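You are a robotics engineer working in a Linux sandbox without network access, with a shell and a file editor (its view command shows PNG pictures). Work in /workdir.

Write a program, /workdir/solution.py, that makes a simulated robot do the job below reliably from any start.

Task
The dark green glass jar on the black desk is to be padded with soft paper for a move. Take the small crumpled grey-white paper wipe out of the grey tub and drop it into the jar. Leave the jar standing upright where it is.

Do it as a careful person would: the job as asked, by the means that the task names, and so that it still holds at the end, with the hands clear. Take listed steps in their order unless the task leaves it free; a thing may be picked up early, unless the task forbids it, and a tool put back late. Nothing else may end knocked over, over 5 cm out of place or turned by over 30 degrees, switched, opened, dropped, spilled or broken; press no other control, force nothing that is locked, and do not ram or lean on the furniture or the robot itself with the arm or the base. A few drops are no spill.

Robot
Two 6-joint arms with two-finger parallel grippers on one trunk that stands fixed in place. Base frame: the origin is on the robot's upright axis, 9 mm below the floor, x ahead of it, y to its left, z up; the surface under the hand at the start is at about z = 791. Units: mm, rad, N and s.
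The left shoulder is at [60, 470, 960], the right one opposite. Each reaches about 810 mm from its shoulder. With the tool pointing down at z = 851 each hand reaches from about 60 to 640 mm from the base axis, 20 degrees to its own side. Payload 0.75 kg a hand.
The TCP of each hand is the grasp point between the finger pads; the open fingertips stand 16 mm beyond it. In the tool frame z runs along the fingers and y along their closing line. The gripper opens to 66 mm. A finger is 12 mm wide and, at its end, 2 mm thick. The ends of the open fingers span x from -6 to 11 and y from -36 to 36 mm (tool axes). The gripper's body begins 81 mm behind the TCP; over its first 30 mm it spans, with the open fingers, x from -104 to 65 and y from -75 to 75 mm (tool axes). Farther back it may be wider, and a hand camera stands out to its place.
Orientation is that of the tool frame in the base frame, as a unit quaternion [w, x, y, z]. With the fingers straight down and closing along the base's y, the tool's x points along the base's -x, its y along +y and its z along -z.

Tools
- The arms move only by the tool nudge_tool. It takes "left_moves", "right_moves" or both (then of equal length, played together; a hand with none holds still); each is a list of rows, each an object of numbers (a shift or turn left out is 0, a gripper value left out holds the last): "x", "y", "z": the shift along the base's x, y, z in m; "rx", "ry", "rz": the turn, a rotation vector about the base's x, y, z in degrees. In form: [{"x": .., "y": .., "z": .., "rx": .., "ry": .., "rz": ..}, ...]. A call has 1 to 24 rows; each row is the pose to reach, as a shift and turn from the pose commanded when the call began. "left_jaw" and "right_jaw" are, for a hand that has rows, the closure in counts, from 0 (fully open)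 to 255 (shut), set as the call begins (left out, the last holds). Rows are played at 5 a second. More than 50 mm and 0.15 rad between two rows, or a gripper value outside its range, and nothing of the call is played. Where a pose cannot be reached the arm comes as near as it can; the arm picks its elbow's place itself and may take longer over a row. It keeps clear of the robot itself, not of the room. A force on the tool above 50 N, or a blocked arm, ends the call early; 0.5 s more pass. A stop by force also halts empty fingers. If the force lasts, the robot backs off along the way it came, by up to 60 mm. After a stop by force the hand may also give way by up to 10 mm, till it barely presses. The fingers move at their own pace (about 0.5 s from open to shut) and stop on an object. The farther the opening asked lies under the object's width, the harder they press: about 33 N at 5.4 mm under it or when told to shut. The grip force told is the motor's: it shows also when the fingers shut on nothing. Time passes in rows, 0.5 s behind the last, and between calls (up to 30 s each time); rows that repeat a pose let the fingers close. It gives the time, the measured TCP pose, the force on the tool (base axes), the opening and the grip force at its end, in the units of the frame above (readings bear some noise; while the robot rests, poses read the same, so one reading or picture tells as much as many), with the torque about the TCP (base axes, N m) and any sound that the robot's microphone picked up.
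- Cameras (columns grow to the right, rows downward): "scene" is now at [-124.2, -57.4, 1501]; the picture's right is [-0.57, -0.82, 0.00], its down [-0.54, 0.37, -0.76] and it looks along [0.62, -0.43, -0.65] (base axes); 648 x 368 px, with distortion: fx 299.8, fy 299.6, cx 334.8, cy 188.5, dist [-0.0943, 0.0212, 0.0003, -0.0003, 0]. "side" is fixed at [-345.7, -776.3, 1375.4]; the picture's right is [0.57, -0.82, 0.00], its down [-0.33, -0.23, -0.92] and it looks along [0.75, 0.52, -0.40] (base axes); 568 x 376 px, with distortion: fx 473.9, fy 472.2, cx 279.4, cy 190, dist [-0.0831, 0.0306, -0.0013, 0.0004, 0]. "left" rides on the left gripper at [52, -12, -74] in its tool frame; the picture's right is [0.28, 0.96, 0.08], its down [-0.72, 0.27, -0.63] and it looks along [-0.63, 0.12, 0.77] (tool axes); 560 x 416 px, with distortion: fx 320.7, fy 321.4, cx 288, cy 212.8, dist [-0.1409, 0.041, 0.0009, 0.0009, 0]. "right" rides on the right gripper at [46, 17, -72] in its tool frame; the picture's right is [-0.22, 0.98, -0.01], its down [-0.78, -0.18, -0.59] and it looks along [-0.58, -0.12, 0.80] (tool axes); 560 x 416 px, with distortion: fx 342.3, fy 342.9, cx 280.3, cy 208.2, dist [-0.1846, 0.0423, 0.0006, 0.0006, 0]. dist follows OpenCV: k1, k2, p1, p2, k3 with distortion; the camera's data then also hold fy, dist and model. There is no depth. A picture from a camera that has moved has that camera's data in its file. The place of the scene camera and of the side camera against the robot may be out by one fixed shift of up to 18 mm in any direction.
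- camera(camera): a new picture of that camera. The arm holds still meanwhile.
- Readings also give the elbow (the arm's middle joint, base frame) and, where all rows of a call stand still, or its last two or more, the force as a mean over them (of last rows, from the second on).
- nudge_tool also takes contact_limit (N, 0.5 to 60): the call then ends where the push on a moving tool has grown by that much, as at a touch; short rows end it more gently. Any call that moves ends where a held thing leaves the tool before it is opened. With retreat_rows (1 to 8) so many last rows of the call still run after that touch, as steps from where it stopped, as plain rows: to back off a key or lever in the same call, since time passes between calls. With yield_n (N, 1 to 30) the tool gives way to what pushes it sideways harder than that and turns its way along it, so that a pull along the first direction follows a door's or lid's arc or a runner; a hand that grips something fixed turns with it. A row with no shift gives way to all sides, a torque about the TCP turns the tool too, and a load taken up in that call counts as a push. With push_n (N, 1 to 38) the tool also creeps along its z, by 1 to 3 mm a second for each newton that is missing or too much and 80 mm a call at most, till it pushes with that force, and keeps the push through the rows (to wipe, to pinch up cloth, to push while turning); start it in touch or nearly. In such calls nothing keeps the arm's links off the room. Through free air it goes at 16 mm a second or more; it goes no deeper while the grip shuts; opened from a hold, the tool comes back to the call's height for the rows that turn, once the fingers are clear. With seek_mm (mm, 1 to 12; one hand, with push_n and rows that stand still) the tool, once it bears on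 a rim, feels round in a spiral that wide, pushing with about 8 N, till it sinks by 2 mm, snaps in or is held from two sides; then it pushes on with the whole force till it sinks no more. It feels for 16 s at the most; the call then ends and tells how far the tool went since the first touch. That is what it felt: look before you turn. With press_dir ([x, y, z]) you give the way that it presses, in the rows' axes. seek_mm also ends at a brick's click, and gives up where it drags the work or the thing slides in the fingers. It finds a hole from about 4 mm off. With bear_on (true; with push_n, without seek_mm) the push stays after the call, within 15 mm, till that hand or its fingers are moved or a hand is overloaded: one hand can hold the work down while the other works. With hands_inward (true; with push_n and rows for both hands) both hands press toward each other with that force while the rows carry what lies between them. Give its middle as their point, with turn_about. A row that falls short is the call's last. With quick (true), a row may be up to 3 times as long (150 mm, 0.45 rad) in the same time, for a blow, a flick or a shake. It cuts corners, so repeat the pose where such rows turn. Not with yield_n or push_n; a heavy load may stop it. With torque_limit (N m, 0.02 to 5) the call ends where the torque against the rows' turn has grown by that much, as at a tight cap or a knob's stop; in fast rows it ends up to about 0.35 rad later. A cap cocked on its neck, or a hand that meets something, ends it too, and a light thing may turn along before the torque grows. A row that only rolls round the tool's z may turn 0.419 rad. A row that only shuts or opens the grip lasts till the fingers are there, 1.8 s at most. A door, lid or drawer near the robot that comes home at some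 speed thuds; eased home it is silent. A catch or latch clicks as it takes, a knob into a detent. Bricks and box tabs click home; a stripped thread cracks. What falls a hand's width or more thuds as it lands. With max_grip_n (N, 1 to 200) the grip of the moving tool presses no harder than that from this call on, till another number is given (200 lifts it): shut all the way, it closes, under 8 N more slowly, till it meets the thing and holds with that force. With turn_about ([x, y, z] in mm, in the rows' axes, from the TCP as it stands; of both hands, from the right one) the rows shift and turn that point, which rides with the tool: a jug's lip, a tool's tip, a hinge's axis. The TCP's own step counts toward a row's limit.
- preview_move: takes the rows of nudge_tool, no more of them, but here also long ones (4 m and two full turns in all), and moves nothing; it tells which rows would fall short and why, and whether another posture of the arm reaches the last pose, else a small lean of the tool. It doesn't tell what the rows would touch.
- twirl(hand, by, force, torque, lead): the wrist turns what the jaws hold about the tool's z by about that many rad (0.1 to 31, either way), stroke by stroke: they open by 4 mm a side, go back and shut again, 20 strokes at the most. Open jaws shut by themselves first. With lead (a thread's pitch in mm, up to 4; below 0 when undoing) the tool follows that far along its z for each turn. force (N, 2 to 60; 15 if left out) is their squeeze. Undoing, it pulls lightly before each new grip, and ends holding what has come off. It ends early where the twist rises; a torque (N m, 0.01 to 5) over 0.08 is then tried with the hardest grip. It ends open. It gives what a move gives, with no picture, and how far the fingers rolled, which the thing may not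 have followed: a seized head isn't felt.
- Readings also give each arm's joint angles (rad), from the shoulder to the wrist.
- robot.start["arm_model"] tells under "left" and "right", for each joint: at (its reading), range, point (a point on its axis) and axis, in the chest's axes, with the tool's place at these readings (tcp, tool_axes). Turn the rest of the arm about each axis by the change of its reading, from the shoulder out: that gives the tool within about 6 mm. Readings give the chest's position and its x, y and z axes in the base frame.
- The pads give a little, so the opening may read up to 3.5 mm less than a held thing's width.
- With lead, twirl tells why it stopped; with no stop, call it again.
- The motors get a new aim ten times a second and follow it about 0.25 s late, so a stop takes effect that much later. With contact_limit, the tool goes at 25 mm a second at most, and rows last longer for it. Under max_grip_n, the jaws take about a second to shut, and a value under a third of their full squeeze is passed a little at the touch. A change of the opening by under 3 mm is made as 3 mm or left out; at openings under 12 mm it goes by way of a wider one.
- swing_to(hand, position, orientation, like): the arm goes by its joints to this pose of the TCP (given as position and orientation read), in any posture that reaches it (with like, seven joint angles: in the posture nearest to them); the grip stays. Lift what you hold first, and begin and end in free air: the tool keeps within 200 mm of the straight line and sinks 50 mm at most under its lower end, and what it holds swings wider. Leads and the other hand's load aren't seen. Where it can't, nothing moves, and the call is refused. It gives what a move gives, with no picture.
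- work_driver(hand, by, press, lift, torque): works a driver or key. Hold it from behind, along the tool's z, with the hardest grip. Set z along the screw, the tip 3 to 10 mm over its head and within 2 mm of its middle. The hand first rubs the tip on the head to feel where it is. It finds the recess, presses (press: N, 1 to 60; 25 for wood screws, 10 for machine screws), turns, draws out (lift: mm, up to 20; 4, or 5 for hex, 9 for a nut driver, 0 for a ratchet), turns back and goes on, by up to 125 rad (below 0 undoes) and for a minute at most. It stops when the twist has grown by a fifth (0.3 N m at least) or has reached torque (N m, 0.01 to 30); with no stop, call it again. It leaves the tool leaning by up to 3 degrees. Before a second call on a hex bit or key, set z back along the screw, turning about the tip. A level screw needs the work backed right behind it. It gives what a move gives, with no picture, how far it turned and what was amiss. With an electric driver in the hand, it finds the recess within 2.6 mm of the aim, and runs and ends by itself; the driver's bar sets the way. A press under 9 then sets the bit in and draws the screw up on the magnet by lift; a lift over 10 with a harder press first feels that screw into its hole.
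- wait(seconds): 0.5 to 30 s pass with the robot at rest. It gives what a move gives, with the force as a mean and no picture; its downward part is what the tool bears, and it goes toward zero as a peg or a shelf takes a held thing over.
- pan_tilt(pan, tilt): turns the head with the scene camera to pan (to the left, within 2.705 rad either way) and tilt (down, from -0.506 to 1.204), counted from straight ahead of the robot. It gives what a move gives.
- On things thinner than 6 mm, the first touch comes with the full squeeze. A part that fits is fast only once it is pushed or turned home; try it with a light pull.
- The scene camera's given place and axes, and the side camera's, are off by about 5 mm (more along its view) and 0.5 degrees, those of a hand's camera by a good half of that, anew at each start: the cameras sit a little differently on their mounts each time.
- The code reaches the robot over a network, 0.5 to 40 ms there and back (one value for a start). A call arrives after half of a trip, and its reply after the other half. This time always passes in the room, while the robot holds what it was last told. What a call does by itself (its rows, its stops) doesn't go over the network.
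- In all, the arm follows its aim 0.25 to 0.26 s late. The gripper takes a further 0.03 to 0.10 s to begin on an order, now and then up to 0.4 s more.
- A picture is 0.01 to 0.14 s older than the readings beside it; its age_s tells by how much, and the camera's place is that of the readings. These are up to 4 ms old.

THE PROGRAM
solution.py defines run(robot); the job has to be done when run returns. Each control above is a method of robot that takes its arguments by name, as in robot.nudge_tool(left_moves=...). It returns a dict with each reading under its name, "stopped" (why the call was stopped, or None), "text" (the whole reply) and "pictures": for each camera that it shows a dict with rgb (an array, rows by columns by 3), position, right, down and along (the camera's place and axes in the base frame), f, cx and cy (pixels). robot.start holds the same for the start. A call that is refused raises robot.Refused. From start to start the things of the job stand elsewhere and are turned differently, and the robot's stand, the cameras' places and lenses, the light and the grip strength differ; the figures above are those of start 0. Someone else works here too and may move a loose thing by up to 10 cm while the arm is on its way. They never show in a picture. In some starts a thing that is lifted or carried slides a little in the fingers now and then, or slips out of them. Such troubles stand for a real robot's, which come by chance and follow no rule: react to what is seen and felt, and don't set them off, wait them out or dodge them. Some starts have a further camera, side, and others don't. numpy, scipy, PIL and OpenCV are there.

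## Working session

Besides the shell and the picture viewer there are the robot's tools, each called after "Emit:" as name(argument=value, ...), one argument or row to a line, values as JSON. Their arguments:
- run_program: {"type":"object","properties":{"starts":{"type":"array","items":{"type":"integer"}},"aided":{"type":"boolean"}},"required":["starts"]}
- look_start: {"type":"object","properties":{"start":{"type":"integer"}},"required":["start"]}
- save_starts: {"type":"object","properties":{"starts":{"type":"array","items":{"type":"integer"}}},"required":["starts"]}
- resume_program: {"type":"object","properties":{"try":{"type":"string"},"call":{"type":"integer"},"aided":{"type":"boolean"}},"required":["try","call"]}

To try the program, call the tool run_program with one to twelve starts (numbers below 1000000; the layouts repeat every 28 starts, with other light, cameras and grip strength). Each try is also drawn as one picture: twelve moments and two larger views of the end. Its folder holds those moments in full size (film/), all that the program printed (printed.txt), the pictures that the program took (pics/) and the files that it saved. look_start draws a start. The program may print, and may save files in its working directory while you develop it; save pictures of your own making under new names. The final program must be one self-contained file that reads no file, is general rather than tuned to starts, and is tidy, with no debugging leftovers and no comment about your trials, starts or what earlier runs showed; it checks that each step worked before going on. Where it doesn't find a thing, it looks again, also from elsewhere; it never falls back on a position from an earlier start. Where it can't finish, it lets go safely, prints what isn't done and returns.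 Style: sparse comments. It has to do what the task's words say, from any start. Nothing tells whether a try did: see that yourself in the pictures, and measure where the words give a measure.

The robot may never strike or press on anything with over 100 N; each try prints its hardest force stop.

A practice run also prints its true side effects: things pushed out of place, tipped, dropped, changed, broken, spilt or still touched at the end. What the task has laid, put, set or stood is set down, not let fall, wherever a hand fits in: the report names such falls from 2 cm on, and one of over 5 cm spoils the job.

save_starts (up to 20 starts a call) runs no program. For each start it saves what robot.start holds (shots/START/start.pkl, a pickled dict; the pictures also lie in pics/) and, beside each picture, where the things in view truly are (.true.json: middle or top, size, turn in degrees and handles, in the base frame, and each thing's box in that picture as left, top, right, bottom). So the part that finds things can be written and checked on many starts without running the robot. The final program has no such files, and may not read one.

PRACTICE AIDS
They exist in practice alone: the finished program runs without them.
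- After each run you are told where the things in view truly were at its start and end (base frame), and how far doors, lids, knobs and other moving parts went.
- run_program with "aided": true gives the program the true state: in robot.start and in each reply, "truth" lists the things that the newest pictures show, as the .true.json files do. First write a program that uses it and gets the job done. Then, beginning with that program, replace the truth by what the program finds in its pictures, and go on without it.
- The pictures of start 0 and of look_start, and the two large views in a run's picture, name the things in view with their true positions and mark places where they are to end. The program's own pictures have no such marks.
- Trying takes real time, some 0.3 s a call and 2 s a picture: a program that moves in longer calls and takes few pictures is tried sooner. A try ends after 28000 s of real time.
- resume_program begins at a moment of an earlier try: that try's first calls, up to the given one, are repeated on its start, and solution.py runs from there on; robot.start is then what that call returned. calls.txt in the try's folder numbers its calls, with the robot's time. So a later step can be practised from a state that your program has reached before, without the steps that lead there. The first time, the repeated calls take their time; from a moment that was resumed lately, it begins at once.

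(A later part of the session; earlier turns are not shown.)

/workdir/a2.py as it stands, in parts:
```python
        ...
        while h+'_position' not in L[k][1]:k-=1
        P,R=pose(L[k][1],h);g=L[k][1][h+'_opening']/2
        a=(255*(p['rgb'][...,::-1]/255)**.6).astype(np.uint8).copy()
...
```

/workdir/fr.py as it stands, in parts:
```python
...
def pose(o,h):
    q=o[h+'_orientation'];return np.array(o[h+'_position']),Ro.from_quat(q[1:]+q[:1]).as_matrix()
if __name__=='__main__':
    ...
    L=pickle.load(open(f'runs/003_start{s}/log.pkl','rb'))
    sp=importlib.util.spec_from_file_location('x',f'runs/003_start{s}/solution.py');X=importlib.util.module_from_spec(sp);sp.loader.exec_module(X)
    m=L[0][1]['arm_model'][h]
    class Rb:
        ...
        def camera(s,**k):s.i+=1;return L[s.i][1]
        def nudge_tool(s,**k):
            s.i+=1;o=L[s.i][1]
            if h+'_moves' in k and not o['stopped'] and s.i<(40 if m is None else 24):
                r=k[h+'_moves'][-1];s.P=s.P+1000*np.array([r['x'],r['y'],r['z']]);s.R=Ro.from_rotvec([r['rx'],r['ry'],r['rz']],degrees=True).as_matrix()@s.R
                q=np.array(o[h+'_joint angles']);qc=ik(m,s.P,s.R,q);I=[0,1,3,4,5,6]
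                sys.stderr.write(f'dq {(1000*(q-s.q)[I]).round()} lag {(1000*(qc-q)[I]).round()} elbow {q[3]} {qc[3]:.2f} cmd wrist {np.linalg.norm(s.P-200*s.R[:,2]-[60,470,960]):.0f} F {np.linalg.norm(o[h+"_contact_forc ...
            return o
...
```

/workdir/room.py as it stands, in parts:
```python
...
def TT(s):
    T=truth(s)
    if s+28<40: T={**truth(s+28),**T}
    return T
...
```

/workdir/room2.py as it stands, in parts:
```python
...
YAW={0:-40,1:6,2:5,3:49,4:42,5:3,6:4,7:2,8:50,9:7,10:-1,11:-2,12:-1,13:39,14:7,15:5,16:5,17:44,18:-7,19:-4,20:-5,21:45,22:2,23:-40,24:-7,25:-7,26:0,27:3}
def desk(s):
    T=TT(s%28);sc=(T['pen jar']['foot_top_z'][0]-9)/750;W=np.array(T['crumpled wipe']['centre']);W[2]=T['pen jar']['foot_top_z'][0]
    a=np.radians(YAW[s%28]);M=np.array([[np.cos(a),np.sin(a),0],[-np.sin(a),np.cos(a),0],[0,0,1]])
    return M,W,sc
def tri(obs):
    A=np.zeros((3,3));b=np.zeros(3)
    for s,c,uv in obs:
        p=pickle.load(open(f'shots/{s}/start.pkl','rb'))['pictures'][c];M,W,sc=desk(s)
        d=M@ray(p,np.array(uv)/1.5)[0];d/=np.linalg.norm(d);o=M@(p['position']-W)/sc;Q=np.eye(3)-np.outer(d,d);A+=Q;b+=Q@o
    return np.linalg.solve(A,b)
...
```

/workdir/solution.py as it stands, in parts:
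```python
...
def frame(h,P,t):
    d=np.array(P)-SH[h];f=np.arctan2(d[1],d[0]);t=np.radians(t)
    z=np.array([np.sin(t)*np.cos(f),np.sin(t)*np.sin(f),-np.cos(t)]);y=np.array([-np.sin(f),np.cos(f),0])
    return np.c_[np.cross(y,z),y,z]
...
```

View /workdir/pics/g.png

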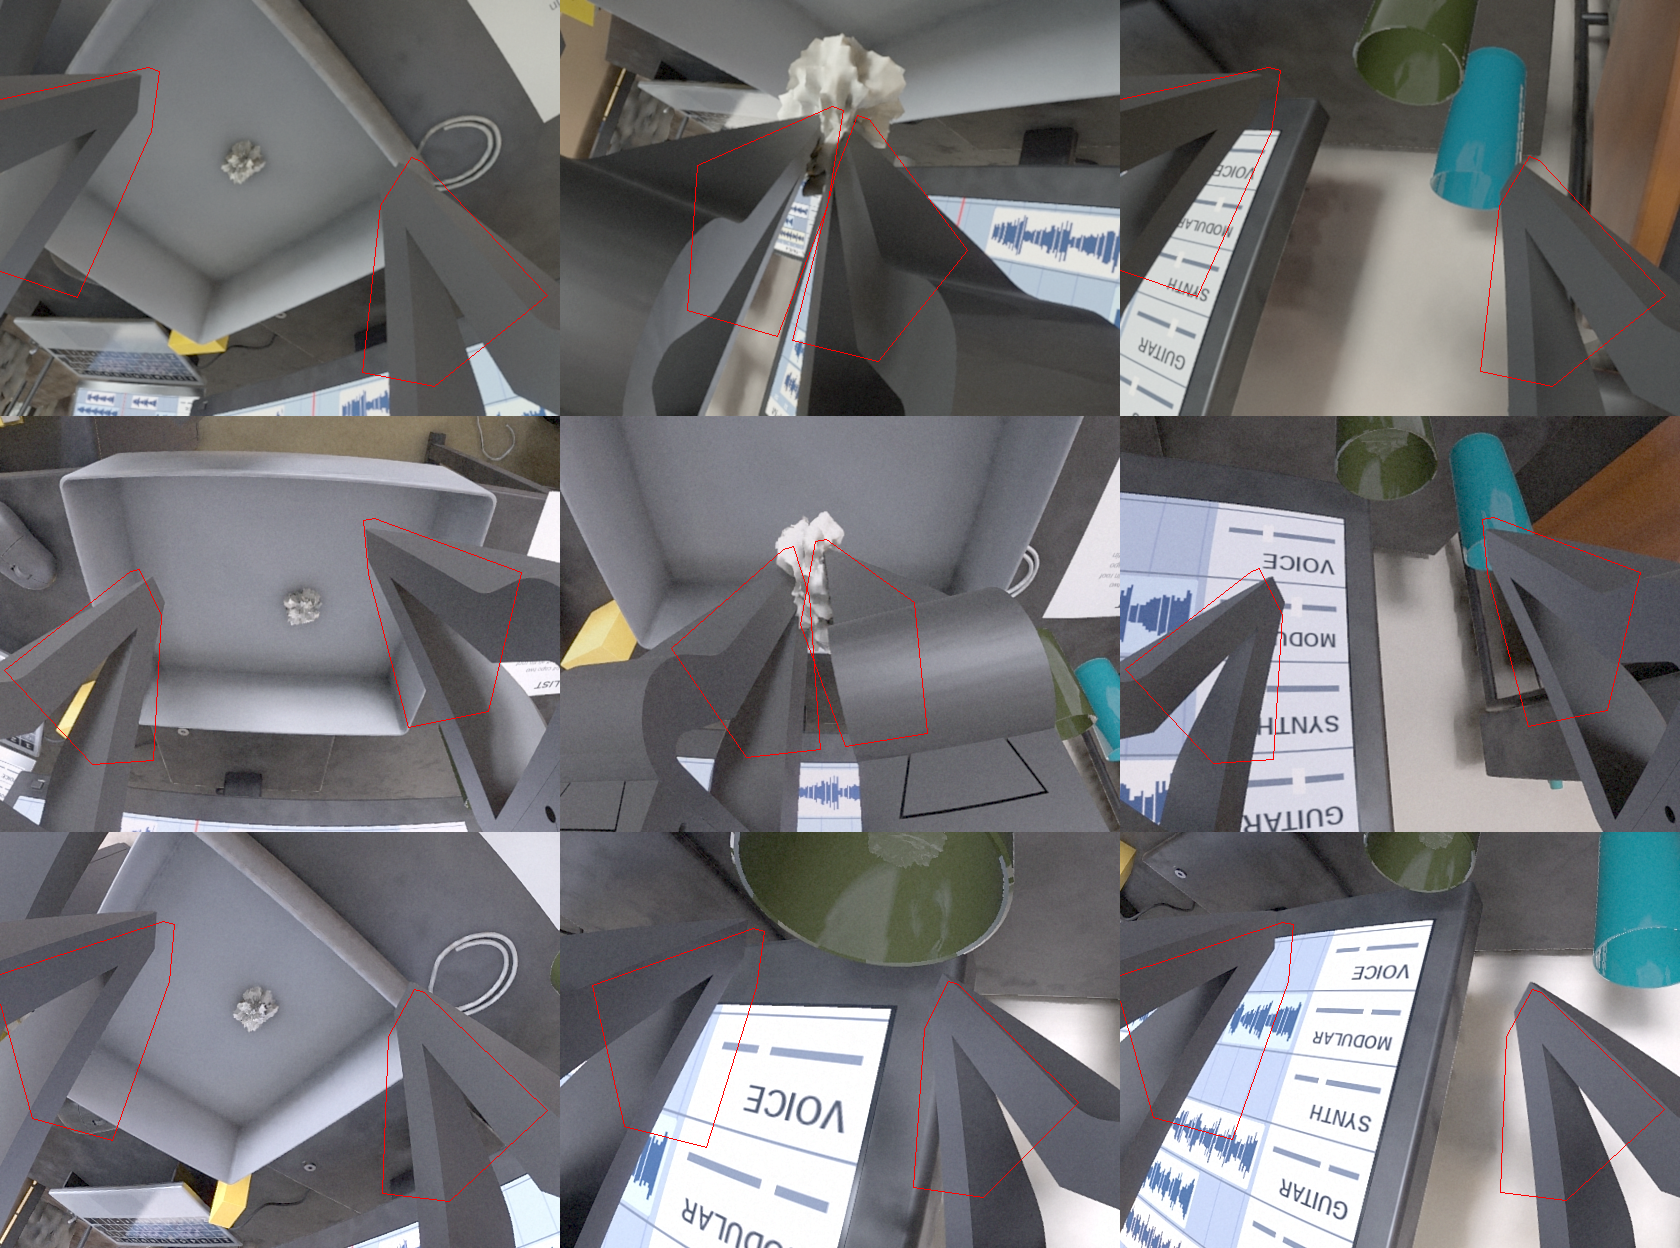

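```bash
cd /workdir; mkdir -p src; cat > src/core.py <<'E'
"""Take the crumpled wipe out of the tub and drop it into the green jar."""
from dataclasses import dataclass

import cv2
import numpy as np
from scipy import ndimage
from scipy.optimize import least_squares
from scipy.spatial.transform import Rotation

UP = np.array([0.0, 0.0, 1.0])
SIDES = ("left", "right")
FULL_GAP = 66.0
JOINT_SLACK = np.array([0.004, 0.019, 0.011])  # friction play of waist, shoulder and elbow


class Trouble(Exception):
    """A step did not work."""


# ---------------------------------------------------------------- geometry

def unit(v):
    return v / np.linalg.norm(v, axis=-1, keepdims=True)


def level(heading):
    return np.array([np.cos(heading), np.sin(heading), 0.0])


def heading_of(v):
    return np.arctan2(v[1], v[0])


def at_height(point, z):
    return np.array([point[0], point[1], z], float)


def apart(a, b):
    return float(np.hypot(a[0] - b[0], a[1] - b[1]))


def tool_axes(heading, lean, roll=0.0):
    """Fingers down, then leaned forward along the heading and rolled about themselves."""
    angles = np.stack(np.broadcast_arrays(heading, np.pi - lean, roll), -1)
    return Rotation.from_euler("ZYZ", angles).as_matrix()


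@dataclass
class Block:
    """An upright obstacle: all within `radius` of the stretch a-b, up to `top`."""
    a: np.ndarray
    b: np.ndarray
    radius: float
    top: float

    def distance(self, points):
        run = (self.b - self.a)[:2]
        offset = points[..., :2] - self.a[:2]
        share = np.clip(offset @ run / max(run @ run, 1e-6), 0, 1)
        aside = np.linalg.norm(offset - share[..., None] * run, axis=-1) - self.radius
        above = points[..., 2] - self.top
        outside = np.hypot(np.maximum(aside, 0), np.maximum(above, 0))
        return outside + np.minimum(np.maximum(aside, above), 0)


def lattice(xs, ys, zs):
    return np.stack(np.meshgrid(xs, ys, zs), -1).reshape(-1, 3).astype(float)


def finger_points(gap, side, depths):
    slices = []
    for z in depths:
        back = (16 - z) / 76
        xs = np.linspace(-6 - 34 * back, 11 + 5 * back, 3)
        slices.append(lattice(xs, side * (gap / 2 + np.array([0, 3 + 35 * back])), [z]))
    return np.vstack(slices)


# ---------------------------------------------------------------- arms

class Arm:
    def __init__(self, robot, side, readings):
        self.robot, self.side, self.readings = robot, side, readings
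        model = robot.start["arm_model"][side]
        joints = np.array(model["point"])
        self.shoulder = joints[1] + robot.start["chest position"]
        upper = joints[3] - joints[1]
        self.upper = np.linalg.norm(upper)
        self.fore = np.linalg.norm(joints[5] - joints[3])
        self.hand = np.linalg.norm(model["tcp"] - joints[5])
        outward = level(heading_of(joints[5] - joints[1]))
        self.lowest = np.arctan2(upper[2], upper @ outward) + model["at"][1] - model["range"][1][1]
        self.camera = (robot.start["pictures"][side]["position"] - self.position) @ self.axes
        self.slack = np.zeros(3)

    @property
    def position(self):
        return np.array(self.readings[self.side + "_position"], float)

    @property
    def axes(self):
        w, x, y, z = self.readings[self.side + "_orientation"]
        return Rotation.from_quat([x, y, z, w]).as_matrix()

    @property
    def gap(self):
        return self.readings[self.side + "_opening"]

    def heading_to(self, point):
        return heading_of(point - self.shoulder)

    def posture(self, position, axes):
        """Waist turn, upper arm elevation and elbow bend for tool poses."""
        wrist = position - self.hand * axes[..., 2] - self.shoulder
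        span = np.linalg.norm(wrist, axis=-1)
        cosine = (span ** 2 - self.upper ** 2 - self.fore ** 2) / (2 * self.upper * self.fore)
        bend = np.arccos(np.clip(cosine, -1, 1))
        rise = np.arctan2(self.fore * np.sin(bend), self.upper + self.fore * np.cos(bend))
        turn = np.arctan2(wrist[..., 1], wrist[..., 0])
        return np.stack([turn, np.arcsin(wrist[..., 2] / span) + rise, bend], -1)

    def wrist(self, posture):
        turn, rise, bend = posture
        out = self.upper * np.cos(rise) + self.fore * np.cos(rise - bend)
        up = self.upper * np.sin(rise) + self.fore * np.sin(rise - bend)
        return self.shoulder + out * level(turn) + up * UP

    def reserve(self, position, axes):
        """Joint travel left at tool poses, in rad; below zero they are out of reach."""
        _, rise, bend = np.moveaxis(self.posture(position, axes), -1, 0)
        return np.minimum.reduce([rise - self.lowest - 0.03, (bend - 0.46) / 2, 2.75 - bend])

    def outline(self, gap):
        """Points on the gripper, in its own frame."""
        depths = np.linspace(16, -60, 6)
        cube = [-11, 0, 11]
        return np.vstack([
            finger_points(gap, -1, depths), finger_points(gap, 1, depths),
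            lattice([-38, -18, 2, 22], np.linspace(-75, 75, 9), [-76, -96]),
            lattice([-104, -80, -56], [-24, 0, 24], [-85, -125]),
            lattice([-28, 28], [-26, 26], np.linspace(-115, -215, 6)),
            self.camera + lattice(cube, cube, [-11, 11]),
            np.linspace(self.camera, [25, self.camera[1], -105], 4)])

    def clearance(self, position, axes, gap, blocks):
        points = position[..., None, :] + self.outline(gap) @ np.swapaxes(axes, -1, -2)
        return np.min([block.distance(points).min(-1) for block in blocks], axis=0)

    def leaned_to_reach(self, position, heading, lean):
        """Tool axes with the least lean, from the given one on, that reach the position."""
        options = tool_axes(heading, np.arange(lean, max(lean + 0.01, 1.2), 0.02))
        reserve = np.minimum(self.reserve(position, options), 0.05)
        return options[np.argmax(reserve)]

    def play(self, shifts, turns, **options):
        rows = [dict(zip(("x", "y", "z", "rx", "ry", "rz"), map(float, np.r_[s / 1000, np.degrees(t)])))
                for s, t in zip(shifts, turns)]
        reply = self.robot.nudge_tool(**{self.side + "_moves": rows}, **options)
        self.readings.update(reply)
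        return reply["stopped"]

    def move(self, position, axes=None, step=30.0, **options):
        """Go along a straight line, taking up the play of joints that reverse."""
        start, start_axes = self.position, self.axes
        turn = np.zeros(3) if axes is None else Rotation.from_matrix(axes @ start_axes.T).as_rotvec()
        count = max(np.linalg.norm(position - start) / step, np.linalg.norm(turn) / 0.09, 1)
        count = min(int(np.ceil(count)), 24)
        first = last = self.posture(start, start_axes)
        lag = self.wrist(first + self.slack) - self.wrist(first)
        slack, shifts, turns = self.slack, [], []
        for share in np.arange(1, count + 1) / count:
            shift = share * (position - start)
            now = self.posture(start + shift, Rotation.from_rotvec(share * turn).as_matrix() @ start_axes)
            slack = np.clip(slack + 3 * (now - last), -JOINT_SLACK, JOINT_SLACK)
            shift = shift + self.wrist(now + slack) - self.wrist(now) - lag
            stride = shift - (shifts[-1] if shifts else 0)
            shifts.append(shift - stride * max(0, 1 - 49 / max(np.linalg.norm(stride), 1)))
            turns.append(share * turn)
            last = now
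        stopped = self.play(shifts, turns, **options)
        behind = last - self.posture(self.position, self.axes)
        self.slack = np.zeros(3) if stopped else np.clip(slack + behind, -JOINT_SLACK, JOINT_SLACK)
        if stopped:
            raise Trouble(f"the {self.side} arm was {stopped}")

    def settle(self, position, within=2.5):
        for _ in range(4):
            if np.linalg.norm(position - self.position) < within:
                break
            self.move(position, step=8.0)

    def set_gap(self, gap, rows=3, **options):
        options[self.side + "_jaw"] = int(round(255 * (1 - gap / FULL_GAP)))
        self.play(np.zeros((rows, 3)), np.zeros((rows, 3)), **options)


@dataclass
class Plan:
    position: np.ndarray
    axes: np.ndarray
    gap: float
    clearance: float
    cost: float

    @property
    def works(self):
        return self.clearance > 4 and np.isfinite(self.cost)


def cheapest(arm, positions, axes, gap, blocks, cost, wanted):
    reserve = arm.reserve(positions, axes)
    clearance = np.full(len(axes), -100.0)
    usable = reserve > 0
    if usable.any():
        clearance[usable] = arm.clearance(positions[usable], axes[usable], gap, blocks)
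    cost = cost + 3 * np.maximum(1 - clearance / wanted, 0) ** 2 + 5 * np.maximum(0.07 - reserve, 0)
    cost = np.where(usable, cost + 10 * (clearance <= 4), np.inf)
    best = np.argmin(cost)
    return Plan(positions[best], axes[best], gap, clearance[best], cost[best])


def pinch_position(wipe, floor, axes):
    """The TCP that puts the pads on the wipe's middle with the fingertips just off the floor."""
    position = wipe - axes @ [3.0, 0.0, 9.0]
    tips = lattice([-6, 11], [-30, 30], [16]) @ np.swapaxes(axes, -1, -2)
    position[..., 2] = floor + 9 - tips[..., 2].min(-1)
    return position


def plan_pinch(arm, wipe, floor, blocks):
    swing, lean, roll = np.radians(np.vstack([
        lattice(np.arange(-60, 61, 10), np.arange(5, 56, 2.5), [0]),
        lattice(np.arange(-150, 181, 30), [0, 8, 16], np.arange(-165, 181, 15))])).T
    twist = np.abs((swing - roll + np.pi) % (2 * np.pi) - np.pi)
    axes = tool_axes(arm.heading_to(wipe) + swing, lean, roll)
    cost = 0.8 * np.abs(lean - 0.17) + 0.4 * twist + 3 * np.abs(axes[:, 2, 1]) + 20 * (twist > 2.0)
    positions = pinch_position(wipe, floor, axes)
    plans = [cheapest(arm, positions, axes, gap, blocks, cost + extra, 22)
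             for gap, extra in ((FULL_GAP, 0.0), (50.0, 0.3))]
    return min(plans, key=lambda plan: plan.cost)


def plan_release(arm, target, held, inward, blocks):
    """A pose that brings the held wipe to the target, coming from the desk's open front."""
    swing, lean, _ = np.radians(lattice(np.arange(-45, 46, 3), np.arange(30, 63, 2), [0])).T
    axes = tool_axes(inward + swing, lean)
    cost = 0.8 * np.abs(swing) + 1.5 * np.abs(lean - 0.72)
    return cheapest(arm, target - axes @ held, axes, 36.0, blocks, cost, 40)

E
cat > plancheck.py <<'E'
exec(open('src/core.py').read())
from room2 import desk,TT,YAW
import pickle,time
class Rb: pass
def world(s):
    M,W,sc=desk(s);T=TT(s);f=lambda *p:W+sc*M.T@np.array(p,float)
    t=T.get('grey parts tub',dict(centre=f(-19,-28,45),size=np.array([300,260,90])*sc))
    c=np.array(t['centre']);L,D,H=t['size'];C=[c+M.T@[a*D/2,b*L/2,0] for a,b in[(-1,-1),(-1,1),(1,1),(1,-1)]]
    tub=[Block(C[i],C[i-1],2,W[2]+H) for i in range(4)]
    mon=Block(f(286,252,0),f(292,-400,0),15,W[2]+540*sc)
    return f,tub,mon
def synth(s,P):
    M,W,sc=desk(s);p=(P-W)@M.T/sc
    top=np.interp(p[...,0],[-71,60,197],[118,135,251])
    d1=np.linalg.norm(np.maximum(np.stack([-75-p[...,0],505-p[...,1],(p[...,2]-top)*.8],-1),0),axis=-1)
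    d2=np.linalg.norm(np.maximum(np.stack([135-p[...,0],455-p[...,1],abs(p[...,2]-335)-45],-1),0),axis=-1)
    return np.minimum(d1,d2).min()*sc
if __name__=='__main__':
  for s in range(28):
    r=Rb();r.start=pickle.load(open(f'shots/{s}/start.pkl','rb'));T=TT(s);f,tub,mon=world(s)
    j=T['pen jar'];J=at_height(j['centre'],j['foot_top_z'][1]+18);W=np.array(T['crumpled wipe']['centre']);y=np.radians(YAW[s])
    a=Arm(r,'right' if s in(0,20,23) else 'left',dict(r.start));t=time.time()
    p=plan_release(a,J,np.array([3,0,9.]),y,[mon]);q=plan_pinch(a,W,j['foot_top_z'][0]+2,tub+[mon])
    e=lambda p:(Rotation.from_matrix(p.axes).as_euler('ZYZ',degrees=True)*[1,-1,1]+[-YAW[s],180,0]).round()
    print(s,'drop',e(p),'mon %.0f syn %.0f res %.2f'%(p.clearance,synth(s,p.position+a.outline(66)@p.axes.T),a.reserve(p.position,p.axes)),'| pick',e(q),q.gap,'clr %.0f res %.2f cost %.2f'%(q.clearance,a.reserve(q.position,q.axes),q.cost),q.works,'%.2f'%(time.time()-t))
E
python3 plancheck.py
```

```text
0 drop [ 0. 42. -0.] mon 64 syn 148 res 0.20 | pick [13. 10.  0.] 66.0 clr 43 res 0.76 cost 0.00 True 0.18
1 drop [ 0. 42.  0.] mon 53 syn 134 res 0.39 | pick [-68.  28.  -0.] 66.0 clr 31 res 0.09 cost 0.25 True 0.03
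2 drop [-0. 44.  0.] mon 39 syn 139 res 0.28 | pick [-65.  30.   0.] 66.0 clr 25 res 0.07 cost 0.30 True 0.02
3 drop [ 0. 42.  0.] mon 56 syn 130 res 0.36 | pick [-62.  22.   0.] 66.0 clr 42 res 0.07 cost 0.20 True 0.03
4 drop [ 0. 42. -0.] mon 79 syn 89 res 0.40 | pick [-63.  35.   0.] 66.0 clr 24 res 0.09 cost 0.35 True 0.02
5 drop [ 0. 44.  0.] mon 27 syn 114 res 0.29 | pick [-75.  38.   0.] 66.0 clr 20 res 0.04 cost 0.63 True 0.02
6 drop [-24.  44.   0.] mon 32 syn 62 res 0.56 | pick [-62.  15.  -0.] 66.0 clr 30 res 0.09 cost 0.07 True 0.04
7 drop [-0. 44.  0.] mon 30 syn 101 res 0.50 | pick [-60.  10.   0.] 66.0 clr 28 res 0.10 cost 0.00 True 0.06
8 drop [ 0. 42.  0.] mon 48 syn 195 res 0.14 | pick [-60.  28.   0.] 66.0 clr 33 res 0.10 cost 0.25 True 0.02
9 drop [ 0. 44.  0.] mon 34 syn 106 res 0.35 | pick [-61.  25.   0.] 66.0 clr 43 res 0.06 cost 0.24 True 0.02
10 drop [-3. 46.  0.] mon 36 syn 142 res 0.07 | pick [-57.  45.   0.] 66.0 clr 11 res 0.01 cost 1.59 True 0.01
11 drop [ 0. 44. -0.] mon 38 syn 156 res 0.16 | pick [-54.  28.  -0.] 66.0 clr 19 res 0.06 cost 0.36 True 0.02
12 drop [ 0. 42.  0.] mon 64 syn 112 res 0.41 | pick [-62.  25.   0.] 66.0 clr 34 res 0.08 cost 0.21 True 0.02
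13 drop [-0. 42.  0.] mon 49 syn 89 res 0.43 | pick [-64.  22.  -0.] 66.0 clr 44 res 0.09 cost 0.18 True 0.03
14 drop [-12.  44.  -0.] mon 31 syn 78 res 0.63 | pick [-61.  10.   0.] 66.0 clr 25 res 0.25 cost 0.00 True 0.12
15 drop [-3. 56.  0.] mon 43 syn 180 res 0.07 | pick [-46.  25.   0.] 66.0 clr 28 res 0.07 cost 0.22 True 0.02
16 drop [-3. 54.  0.] mon 57 syn 103 res 0.07 | pick [-27.  42.  -0.] 66.0 clr 18 res 0.05 cost 0.79 True 0.01
17 drop [-45.  50.  -0.] mon 26 syn 0 res 0.68 | pick [-63.  10.  -0.] 66.0 clr 24 res 0.60 cost 0.00 True 0.15
18 drop [ 0. 42.  0.] mon 48 syn 54 res 0.18 | pick [-55.  50.  -0.] 66.0 clr 6 res 0.00 cost 2.57 True 0.01
19 drop [ 0. 42.  0.] mon 106 syn 30 res 0.42 | pick [-122.    5.    0.] 66.0 clr -100 res -0.23 cost inf False 0.01
20 drop [-0. 42.  0.] mon 51 syn 112 res 0.21 | pick [-6. 10.  0.] 66.0 clr 43 res 0.68 cost 0.00 True 0.15
21 drop [ 0. 42. -0.] mon 57 syn 139 res 0.49 | pick [-64.  10.   0.] 66.0 clr 36 res 0.08 cost 0.00 True 0.05
22 drop [-0. 44.  0.] mon 27 syn 196 res 0.29 | pick [-63.  12.  -0.] 66.0 clr 42 res 0.10 cost 0.04 True 0.05
23 drop [-36.  42.  -0.] mon 35 syn 2 res 0.07 | pick [-44.  10.  -0.] 66.0 clr 37 res 0.51 cost 0.00 True 0.15
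24 drop [-0. 46.  0.] mon 33 syn 93 res 0.16 | pick [-51.  25.   0.] 66.0 clr 31 res 0.10 cost 0.21 True 0.02
25 drop [-3. 56.  0.] mon 34 syn 179 res 0.07 | pick [-65.  35.   0.] 66.0 clr 11 res 0.00 cost 1.50 True 0.01
26 drop [-42.  44.   0.] mon 30 syn 20 res 0.29 | pick [-62.  33.   0.] 66.0 clr 23 res 0.09 cost 0.32 True 0.02
27 drop [ 0. 42.  0.] mon 36 syn 91 res 0.39 | pick [-59.  25.  -0.] 66.0 clr 23 res 0.08 cost 0.21 True 0.02
```

```bash
cd /workdir; cat > pc2.py <<'E'
exec(open('plancheck.py').read().split("if __name__")[0])
for s in (19,18,10,25,17,23,26,6,14):
    r=Rb();r.start=pickle.load(open(f'shots/{s}/start.pkl','rb'));T=TT(s);f,tub,mon=world(s)
    j=T['pen jar'];J=at_height(j['centre'],j['foot_top_z'][1]+18);W=np.array(T['crumpled wipe']['centre']);y=np.radians(YAW[s])
    a=Arm(r,'right' if s in(0,20,23) else 'left',dict(r.start))
    rack=Block(f(175,505,0),f(500,505,0),50,J[2]+300)
    p=plan_release(a,J,np.array([3,0,9.]),y,[mon,rack])
    e=lambda p:(Rotation.from_matrix(p.axes).as_euler('ZYZ',degrees=True)*[1,-1,1]+[-YAW[s],180,0]).round()
    print(s,'drop',e(p),'clr %.0f syn %.0f res %.2f'%(p.clearance,synth(s,p.position+a.outline(66)@p.axes.T),a.reserve(p.position,p.axes)))
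    if s in(19,18,10,25):
        for d in(0,-25,-50,-75):
            print(d,[ '%.1f/%.0f'%(q.cost,q.clearance) for l in(-20,0,20,40,60,180,210,240) for q in[plan_pinch(a,f(d,l,17),W[2]-14,tub+[mon])]])
        b=Arm(r,'right',dict(r.start));print([ '%.1f/%.0f'%(q.cost,q.clearance) for l in(-20,0,20,40,60,180,210,240) for q in[plan_pinch(b,f(0,l,17),W[2]-14,tub+[mon])]])
E
python3 pc2.py
```

```text
19 drop [42. 44. -0.] clr 34 syn 38 res 0.14
0 ['inf/-100', 'inf/-100', '13.2/3', '12.9/3', '13.2/1', '0.5/19', '0.2/23', '0.0/22']
-25 ['inf/-100', '1.5/12', '1.6/10', '2.4/5', '13.1/2', '0.5/20', '0.2/25', '0.0/23']
-50 ['inf/-100', '2.3/7', '1.2/14', '1.6/9', '12.9/2', '0.4/22', '0.2/27', '0.0/24']
-75 ['13.4/3', '13.0/4', '1.9/9', '2.5/5', '12.8/3', '0.4/21', '0.2/22', '0.0/26']
['0.0/46', '0.0/45', '0.0/41', '0.0/23', '0.1/22', '1.0/11', '0.8/17', '0.0/22']
18 drop [ 0. 42.  0.] clr 41 syn 54 res 0.18
0 ['inf/-100', '2.6/6', '12.9/3', '3.0/4', '13.1/2', '0.5/21', '0.2/22', '0.0/21']
-25 ['inf/-100', '1.0/17', '1.5/10', '12.6/3', '13.0/3', '0.4/20', '0.2/20', '0.0/22']
-50 ['13.4/1', '2.1/8', '1.4/11', '2.1/6', '12.7/2', '0.4/22', '0.2/22', '0.0/23']
-75 ['13.4/3', '13.1/4', '2.8/4', '2.9/4', '12.6/4', '0.4/21', '0.2/24', '0.0/24']
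['0.0/41', '0.0/40', '0.0/38', '0.0/21', '0.2/20', '1.2/9', '1.6/14', '0.2/20']
10 drop [-3. 46.  0.] clr 36 syn 142 res 0.07
0 ['inf/-100', '1.6/11', '1.9/9', '12.6/4', '13.0/3', '0.5/22', '0.3/23', '0.1/20']
-25 ['1.3/14', '0.7/19', '0.7/19', '1.7/9', '12.8/2', '0.5/21', '0.2/21', '0.0/21']
-50 ['1.5/13', '1.0/16', '0.8/17', '1.1/13', '1.8/7', '0.5/20', '0.2/20', '0.0/22']
-75 ['13.1/3', '2.5/6', '1.7/10', '2.0/6', '1.7/8', '0.5/19', '0.2/22', '0.0/21']
['0.0/38', '0.0/37', '0.0/36', '0.0/21', '0.2/20', '13.0/3', '13.5/0', '12.7/4']
25 drop [-3. 56.  0.] clr 34 syn 179 res 0.07
0 ['1.4/13', '1.6/10', '2.7/5', '12.8/3', '13.0/3', '0.3/25', '0.0/21', '0.0/42']
-25 ['1.1/16', '1.1/14', '1.9/7', '12.9/3', '2.0/7', '0.3/21', '0.0/21', '0.0/43']
-50 ['2.2/8', '2.0/7', '1.5/11', '12.5/3', '1.9/6', '0.2/23', '0.0/22', '0.0/44']
-75 ['13.4/1', '13.1/1', '3.6/5', '12.7/2', '13.0/3', '0.2/21', '0.0/20', '0.0/45']
['0.0/25', '0.0/24', '0.0/23', '0.1/22', '0.2/22', '1.8/11', '0.2/17', '0.2/31']
17 drop [-21.  58.   0.] clr 11 syn 34 res 0.72
23 drop [-12.  62.   0.] clr 28 syn 61 res 0.38
26 drop [-39.  44.   0.] clr 28 syn 26 res 0.30
6 drop [-24.  44.   0.] clr 32 syn 62 res 0.56
14 drop [-12.  44.  -0.] clr 31 syn 78 res 0.63
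```

```bash
cd /workdir; python3 - <<'E'
s=open('src/core.py').read()
s=s.replace('''a-b, up to `top`."""''','''a-b, from `bottom` to `top`."""''').replace("    top: float\n","    top: float\n    bottom: float = 0.0\n")
s=s.replace("above = points[..., 2] - self.top","above = np.maximum(points[..., 2] - self.top, self.bottom - points[..., 2])")
s=s.replace('''        self.camera = (robot.start["pictures"][side]["position"] - self.position) @ self.axes
''','''        lens = robot.start["pictures"][side]
        self.camera = (lens["position"] - self.position) @ self.axes
        self.camera_axes = np.array([lens["right"], lens["down"], lens["along"]]) @ self.axes
''').replace("        cube = [-11, 0, 11]\n","").replace("self.camera + lattice(cube, cube, [-11, 11]),","self.camera + lattice([-9, 9], [-9, 9], [-18, 0]) @ self.camera_axes,")
open('src/core.py','w').write(s)
E
cat > mkaided.py <<'E'
exec(open('plancheck.py').read().split("if __name__")[0])
tabl=[(TT(s)['pen jar']['centre'],TT(s)['crumpled wipe']['centre'],YAW[s],TT(s)['pen jar']['foot_top_z']) for s in range(28)]
open('solution.py','w').write(open('src/core.py').read()+'\nTAB='+repr(tabl)+'''
import pickle
class Log:
    def __init__(s,r):
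        s.r=r;s.start=r.start;s.Refused=r.Refused;s.log=[('start',{},r.start)];s.T={};s.note(r.start);s.tag=''
    def note(s,o):
        t=o.get('truth') or []
        if isinstance(t,dict):t=t.get('things',[])
        for x in t:s.T[x['name']]=x
    def __getattr__(s,n):
        def f(**k):
            o=getattr(s.r,n)(**k);s.note(o);s.log.append((n+':'+s.tag,k,o));return o
        return f
def run(robot):
    b=Log(robot);F=open('out.txt','w')
    try: go(b,lambda *a:print(*a,file=F))
    except Trouble as e: print(e)
    finally: pickle.dump(b.log,open('log.pkl','wb'));F.close()
def go(b,P):
    np.set_printoptions(suppress=True,precision=1)
    W=lambda:np.array(b.T['crumpled wipe']['centre'])
    J=lambda:np.array(b.T['pen jar']['centre'][:2]+[b.T['pen jar']['foot_top_z'][1]])
    _,W0,y,(dz,_)=min(TAB,key=lambda t:apart(t[0],J())+apart(t[1],W()));y=np.radians(y);n=level(y);l=level(y+np.pi/2);sc=(dz-9)/750
    f=lambda a,c:at_height(W0,dz)+sc*(a*n+c*l)
    def tub():
        t=b.T.get('grey parts tub',dict(centre=f(-19,-28),size=np.array([300,260,90])*sc))
        L,D,H=t['size'];C=[t['centre']+a*D/2*n+c*L/2*l for a,c in[(-1,-1),(-1,1),(1,1),(1,-1)]]
        return [Block(C[i],C[i-1],2,dz+H) for i in range(4)]
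    room=[Block(f(286,252),f(292,-400),15,dz+540*sc),Block(f(150,555),f(500,555),50*sc,2000),Block(f(185,505),f(500,505),50*sc,2000,dz+290*sc)]
    rd=dict(b.start);A={s:Arm(b,s,rd) for s in SIDES};a=min(A.values(),key=lambda a:apart(a.shoulder,J()));o=[x for x in A.values() if x is not a][0]
    last=[W(),J()]
    def pic(c,tag):
        b.tag=tag;b.camera(camera=c);b.tag='';P(tag,c,W(),J(),'in hand',(W()-a.position)@a.axes,a.gap)
        if apart(J(),last[1])>3:print('JAR MOVED',tag,last[1],J(),rd['time'])
        if tag[0] in'sw' and apart(W(),last[0])>3:print('WIPE MOVED',tag,last[0],W(),rd['time'])
        last[:]=W(),J()
    def mv(p,R=None,x=None,**k):
        x=x or a;x.move(p,R,**k);P('  mv',p,'err',x.position-p,'F %.0f'%np.linalg.norm(rd[x.side+'_contact_force']),np.round(rd[x.side+'_joint angles'],2).tolist(),[k for k in('heard',) if k in rd['text']],'reach' in rd['text'],rd['time'])
    if abs(o.position[1])<300:
        p=np.array([250,np.sign(o.shoulder[1])*400,max(o.position[2],1080)]);mv(p,tool_axes(o.heading_to(p),0),o)
    hd=b.start['pictures']['scene']['position'];m=(W()+J())/2-hd
    rd.update(b.pan_tilt(pan=float(heading_of(m)),tilt=float(-np.arcsin(unit(m)[2]))))
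    pic('scene','s0')
    def st(back,up,side,lean,sw=0):
        p=J()-back*n+up*UP+side*l;mv(p,a.leaned_to_reach(p,y+sw,lean))
    st(240,170,-30,.14);pic(a.side,'sj')
    st(180,80,-90,.26,.25);pic(a.side,'sj')
    st(190,60,0,.26);pic(a.side,'sj')
    st(110,65,0,.35);pic(a.side,'sj')
    st(190,100,0,.35)
    pic('scene','s1')
    for i in range(2):
        w=W();h=a.heading_to(w);p=w+200*UP-150*level(h);mv(p,a.leaned_to_reach(p,h,0));pic(a.side,'w0')
        if apart(w,W())<5:break
    pic('scene','s2')
    for i in range(2):
        w=W();q=plan_pinch(a,w,dz+2,tub()+room);P('plan',q.clearance,q.cost)
        if not q.works:print('no pinch');return
        h=a.heading_to(w);p=w+105*UP-75*level(h);mv(p,a.leaned_to_reach(p,h,0.1));pic(a.side,'w1')
        if apart(w,W())>5:continue
        d=unit(UP-q.axes[:,2]);mv(q.position+70*d,q.axes);mv(q.position+30*d,step=10);a.settle(q.position+30*d);pic(a.side,'w2')
        if apart(w,W())<5:break
        mv(q.position+110*d)
    mv(q.position,step=8);a.settle(q.position);pic(a.side,'w3')
    a.set_gap(0,5);pic(a.side,'h0')
    mv(q.position+70*d,step=15);p=at_height(q.position-70*level(h),J()[2]+60);mv(p);pic(a.side,'h1');pic('scene','h1')
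    r=plan_release(a,J()+18*UP,np.array([5,0,11.]),y,room);P('rel',r.clearance)
    p=J()-150*n+65*UP;mv(p,r.axes);pic(a.side,'j0')
    g=unit(at_height(r.axes[:,2],0))
    mv(r.position-90*g+25*UP,step=20);pic(a.side,'j1')
    mv(r.position-15*g+20*UP,step=15);a.settle(r.position-15*g+20*UP);pic(a.side,'j2')
    mv(r.position,step=6);a.settle(r.position);pic(a.side,'j3');pic('scene','j3');print('at release',W()-J(),a.gap)
    a.set_gap(36);pic(a.side,'d0')
    mv(r.position-25*g+30*UP,step=10);mv(J()-90*n+60*UP,step=15);a.set_gap(66,1);pic(a.side,'d1')
    st(110,65,0,.35);pic(a.side,'d2');st(190,100,0,.35);pic('scene','d3');print('end',W()-J())
''')
E
python3 mkaided.py
```

```text
(no output)
```

Emit:
run_program(
  starts=[2,4,5,7,10,15,17,18,20,23,25,26],
  aided=true,
)

```text
start 2: the program ran to its end; ended at 49 s after 58 calls; force stops 0; side effects: none; picture: runs/004_start2/film.png
truly, at the start (base frame, mm): crumpled wipe middle [402.0, -119.0, 775.0]; pen jar middle [600.0, 148.0, 823.0], turned -166.0 degrees; grey parts tub middle [385.0, -149.0, 805.0], turned -85.0 degrees; set list middle [370.0, 231.0, 761.0], its own corners [[210.0, 318.0, 760.0], [243.0, 102.0, 762.0], [531.0, 145.0, 761.0], [498.0, 361.0, 761.0]], 100% lying open; synthesizer high b key middle [357.0, 428.0, 868.0], turned to -0.0 degrees (shut 0.0, open 4.0); coiled data cable middle [536.0, 78.0, 762.0]; computer mouse middle [367.0, -404.0, 779.0], turned -129.0 degrees; synthesizer high a sharp key middle [400.0, 444.0, 878.0], turned to -0.0 degrees (shut 0.0, open 4.0); synthesizer high a key middle [355.0, 452.0, 868.0], turned to -0.0 degrees (shut 0.0, open 4.0); synthesizer high g sharp key middle [398.0, 468.0, 878.0], turned to -0.0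 degrees (shut 0.0, open 4.0); synthesizer high g key middle [353.0, 477.0, 868.0], turned to -0.0 degrees (shut 0.0, open 4.0); synthesizer power switch middle [520.0, 442.0, 959.0], turned to -0.0 degrees (shut 0.0, open 50.0); synthesizer volume knob middle [475.0, 468.0, 919.0], turned to 0.0 degrees (shut 0.0, open 270.0)
truly, at the end (base frame, mm): crumpled wipe middle [587.0, 152.0, 780.0]; pen jar middle [600.0, 148.0, 823.0], turned -166.0 degrees; set list middle [370.0, 231.0, 761.0], its own corners [[210.0, 318.0, 760.0], [243.0, 102.0, 762.0], [531.0, 145.0, 761.0], [498.0, 361.0, 761.0]], 100% lying open; coiled data cable middle [536.0, 78.0, 762.0]; drinking glass middle [613.0, 278.0, 824.0], turned -92.0 degrees; synthesizer high b key middle [357.0, 428.0, 868.0], turned to -0.0 degrees (shut 0.0, open 4.0); computer mouse middle [367.0, -404.0, 779.0], turned -129.0 degrees; synthesizer high a sharp key middle [400.0, 444.0, 878.0], turned to -0.0 degrees (shut 0.0, open 4.0); synthesizer high a key middle [355.0, 452.0, 868.0], turned to -0.0 degrees (shut 0.0, open 4.0); synthesizer volume knob middle [475.0, 468.0, 919.0], turned to 0.0 degrees (shut 0.0, open 270.0); synthesizer high g sharp key middle [398.0, 468.0, 878.0], turned to -0.0 degrees (shut 0.0, open 4.0); grey parts tub middle [362.0, -161.0, 805.0], turned -85.0 degrees; synthesizer high g key middle [353.0, 477.0, 868.0], turned to -0.0 degrees (shut 0.0, open 4.0); synthesizer tempo knob middle [529.0, 481.0, 963.0], turned to 0.0 degrees (shut 0.0, open 270.0); synthesizer high f sharp key middle [396.0, 493.0, 878.0], turned to -0.0 degrees (shut 0.0, open 4.0); synthesizer high f key middle [351.0, 502.0, 868.0], turned to -0.0 degrees (shut 0.0, open 4.0)
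truly, parts that move: synthesizer high b key turns from 0 (shut) to 4 (open) degrees: -0 at the start, -0 to -0 on the way, -0 at the end; synthesizer high a sharp key turns from 0 (shut) to 4 (open) degrees: -0 at the start, -0 to -0 on the way, -0 at the end; synthesizer high a key turns from 0 (shut) to 4 (open) degrees: -0 at the start, -0 to -0 on the way, -0 at the end; synthesizer high g sharp key turns from 0 (shut) to 4 (open) degrees: -0 at the start, -0 to -0 on the way, -0 at the end; synthesizer high g key turns from 0 (shut) to 4 (open) degrees: -0 at the start, -0 to -0 on the way, -0 at the end; synthesizer power switch turns from 0 (shut) to 50 (open) degrees: -0 at the start, -0 to -0 on the way, -0 at the end; synthesizer volume knob turns from 0 (shut) to 270 (open) degrees: 0 at the start, 0 to 0 on the way, 0 at the end; synthesizer tempo knob turns from 0 (shut) to 270 (open) degrees: 0 at the start, 0 to 0 on the way, 0 at the end
at release [ 1.  1. 23.] 5.4
end [ -13.    4. -105.]

start 4: the program ran to its end; ended at 40 s after 49 calls; force stops 0; side effects: none; picture: runs/004_start4/film.png
truly, at the start (base frame, mm): crumpled wipe middle [705.0, 221.0, 807.0]; pen jar middle [632.0, 596.0, 856.0], turned -46.0 degrees; synthesizer high b key middle [324.0, 637.0, 903.0], turned to -0.0 degrees (shut 0.0, open 4.0); synthesizer high a key middle [307.0, 655.0, 903.0], turned to -0.0 degrees (shut 0.0, open 4.0); synthesizer high a sharp key middle [350.0, 677.0, 913.0], turned to -0.0 degrees (shut 0.0, open 4.0); synthesizer high g key middle [290.0, 674.0, 903.0], turned to -0.0 degrees (shut 0.0, open 4.0); synthesizer high g sharp key middle [333.0, 696.0, 913.0], turned to -0.0 degrees (shut 0.0, open 4.0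); synthesizer power switch middle [448.0, 751.0, 997.0], turned to -0.0 degrees (shut 0.0, open 50.0); synthesizer volume knob middle [395.0, 744.0, 955.0], turned to 0.0 degrees (shut 0.0, open 270.0); synthesizer high f sharp key middle [315.0, 715.0, 913.0], turned to -0.0 degrees (shut 0.0, open 4.0); synthesizer high f key middle [273.0, 693.0, 903.0], turned to -0.0 degrees (shut 0.0, open 4.0); set list middle [459.0, 486.0, 792.0], its own corners [[274.0, 455.0, 792.0], [437.0, 300.0, 794.0], [644.0, 517.0, 792.0], [481.0, 672.0, 792.0]], 100% lying open; synthesizer high e key middle [256.0, 712.0, 903.0], turned to -0.0 degrees (shut 0.0, open 4.0); synthesizer tempo knob middle [431.0, 789.0, 1000.0], turned to 0.0 degrees (shut 0.0, open 270.0); synthesizer high d sharp key middle [281.0, 752.0, 913.0], turned to -0.0 degrees (shut 0.0, open 4.0); orange patch cable source plug middle [456.0, 807.0, 1182.0], turned -48.0 degrees
truly, at the end (base frame, mm): crumpled wipe middle [635.0, 611.0, 818.0]; pen jar middle [632.0, 596.0, 856.0], turned -46.0 degrees; set list middle [459.0, 486.0, 792.0], its own corners [[274.0, 455.0, 792.0], [437.0, 300.0, 794.0], [644.0, 517.0, 792.0], [481.0, 672.0, 792.0]], 100% lying open; synthesizer high b key middle [324.0, 637.0, 903.0], turned to -0.0 degrees (shut 0.0, open 4.0); synthesizer high a sharp key middle [350.0, 677.0, 913.0], turned to -0.0 degrees (shut 0.0, open 4.0); synthesizer high a key middle [307.0, 655.0, 903.0], turned to -0.0 degrees (shut 0.0, open 4.0); coiled data cable middle [647.0, 401.0, 794.0]; synthesizer high g sharp key middle [333.0, 696.0, 913.0], turned to -0.0 degrees (shut 0.0, open 4.0); synthesizer volume knob middle [395.0, 744.0, 955.0], turned to 0.0 degrees (shut 0.0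, open 270.0); synthesizer high g key middle [290.0, 674.0, 903.0], turned to -0.0 degrees (shut 0.0, open 4.0); synthesizer high f sharp key middle [315.0, 715.0, 913.0], turned to -0.0 degrees (shut 0.0, open 4.0); synthesizer tempo knob middle [431.0, 789.0, 1000.0], turned to 0.0 degrees (shut 0.0, open 270.0); synthesizer high f key middle [273.0, 693.0, 903.0], turned to -0.0 degrees (shut 0.0, open 4.0); synthesizer high e key middle [256.0, 712.0, 903.0], turned to -0.0 degrees (shut 0.0, open 4.0); synthesizer release knob middle [350.0, 793.0, 955.0], turned to 0.0 degrees (shut 0.0, open 270.0); synthesizer high d sharp key middle [281.0, 752.0, 913.0], turned to -0.0 degrees (shut 0.0, open 4.0)
truly, parts that move: synthesizer high b key turns from 0 (shut) to 4 (open) degrees: -0 at the start, -0 to -0 on the way, -0 at the end; synthesizer high a key turns from 0 (shut) to 4 (open) degrees: -0 at the start, -0 to -0 on the way, -0 at the end; synthesizer high a sharp key turns from 0 (shut) to 4 (open) degrees: -0 at the start, -0 to -0 on the way, -0 at the end; synthesizer high g key turns from 0 (shut) to 4 (open) degrees: -0 at the start, -0 to -0 on the way, -0 at the end; synthesizer high g sharp key turns from 0 (shut) to 4 (open) degrees: -0 at the start, -0 to -0 on the way, -0 at the end; synthesizer power switch turns from 0 (shut) to 50 (open) degrees: -0 at the start, -0 to -0 on the way, -0 at the end; synthesizer volume knob turns from 0 (shut) to 270 (open) degrees: 0 at the start, 0 to 0 on the way, 0 at the end; synthesizer high f sharp key turns from 0 (shut) to 4 (open) degrees: -0 at the start, -0 to -0 on the way, -0 at the end
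at release [-4.  3.  7.] 2.6
end [   3.   15. -102.]

start 5: the program ran to its end; ended at 41 s after 48 calls; force stops 0; side effects: none; picture: runs/004_start5/film.png
truly, at the start (base frame, mm): crumpled wipe middle [384.0, -132.0, 709.0]; pen jar middle [579.0, 109.0, 750.0], turned -95.0 degrees; grey parts tub middle [367.0, -160.0, 739.0], turned -87.0 degrees; synthesizer high b key middle [365.0, 360.0, 792.0], turned to -0.0 degrees (shut 0.0, open 4.0); synthesizer high a sharp key middle [405.0, 373.0, 801.0], turned to -0.0 degrees (shut 0.0, open 4.0); orange patch cable source plug middle [550.0, 403.0, 1039.0], turned -87.0 degrees; synthesizer high a key middle [363.0, 382.0, 792.0], turned to -0.0 degrees (shut 0.0, open 4.0); modular synth power switch middle [609.0, 352.0, 1036.0], turned to -0.0 degrees (shut 0.0, open 50.0); set list middle [372.0, 181.0, 694.0], its own corners [[228.0, 263.0, 693.0], [253.0, 66.0, 696.0], [516.0, 98.0, 694.0], [492.0, 296.0, 694.0]], 100% lying open; synthesizer volume knob middle [473.0, 394.0, 838.0], turned to 0.0 degrees (shut 0.0, open 270.0); synthesizer high g sharp key middle [404.0, 396.0, 801.0], turned to -0.0 degrees (shut 0.0, open 4.0); synthesizer high g key middle [362.0, 405.0, 792.0], turned to -0.0 degrees (shut 0.0, open 4.0); synthesizer tempo knob middle [523.0, 404.0, 878.0], turned to 0.0 degrees (shut 0.0, open 270.0); synthesizer high f sharp key middle [402.0, 418.0, 801.0], turned to -0.0 degrees (shut 0.0, open 4.0); synthesizer high f key middle [361.0, 427.0, 792.0], turned to -0.0 degrees (shut 0.0, open 4.0); synthesizer high e key middle [360.0, 450.0, 792.0], turned to -0.0 degrees (shut 0.0, open 4.0)
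truly, at the end (base frame, mm): crumpled wipe middle [582.0, 116.0, 715.0]; pen jar middle [579.0, 109.0, 750.0], turned -95.0 degrees; set list middle [372.0, 181.0, 694.0], its own corners [[228.0, 263.0, 693.0], [253.0, 66.0, 696.0], [516.0, 98.0, 694.0], [492.0, 296.0, 694.0]], 100% lying open; coiled data cable middle [505.0, 21.0, 696.0]; synthesizer high b key middle [365.0, 360.0, 792.0], turned to -0.0 degrees (shut 0.0, open 4.0); synthesizer high a sharp key middle [405.0, 373.0, 801.0], turned to -0.0 degrees (shut 0.0, open 4.0); drinking glass middle [616.0, 211.0, 759.0], turned -73.0 degrees; synthesizer high a key middle [363.0, 382.0, 792.0], turned to -0.0 degrees (shut 0.0, open 4.0); synthesizer volume knob middle [473.0, 394.0, 838.0], turned to 0.0 degrees (shut 0.0, open 270.0); synthesizer high g sharp key middle [404.0, 396.0, 801.0], turned to -0.0 degrees (shut 0.0, open 4.0); synthesizer high g key middle [362.0, 405.0, 792.0], turned to -0.0 degrees (shut 0.0, open 4.0); grey parts tub middle [366.0, -160.0, 739.0], turned -87.0 degrees; synthesizer tempo knob middle [523.0, 404.0, 878.0], turned to 0.0 degrees (shut 0.0, open 270.0); synthesizer high f sharp key middle [402.0, 418.0, 801.0], turned to -0.0 degrees (shut 0.0, open 4.0); synthesizer high f key middle [361.0, 427.0, 792.0], turned to -0.0 degrees (shut 0.0, open 4.0); modular synth power switch middle [609.0, 352.0, 1036.0], turned to -0.0 degrees (shut 0.0, open 50.0)
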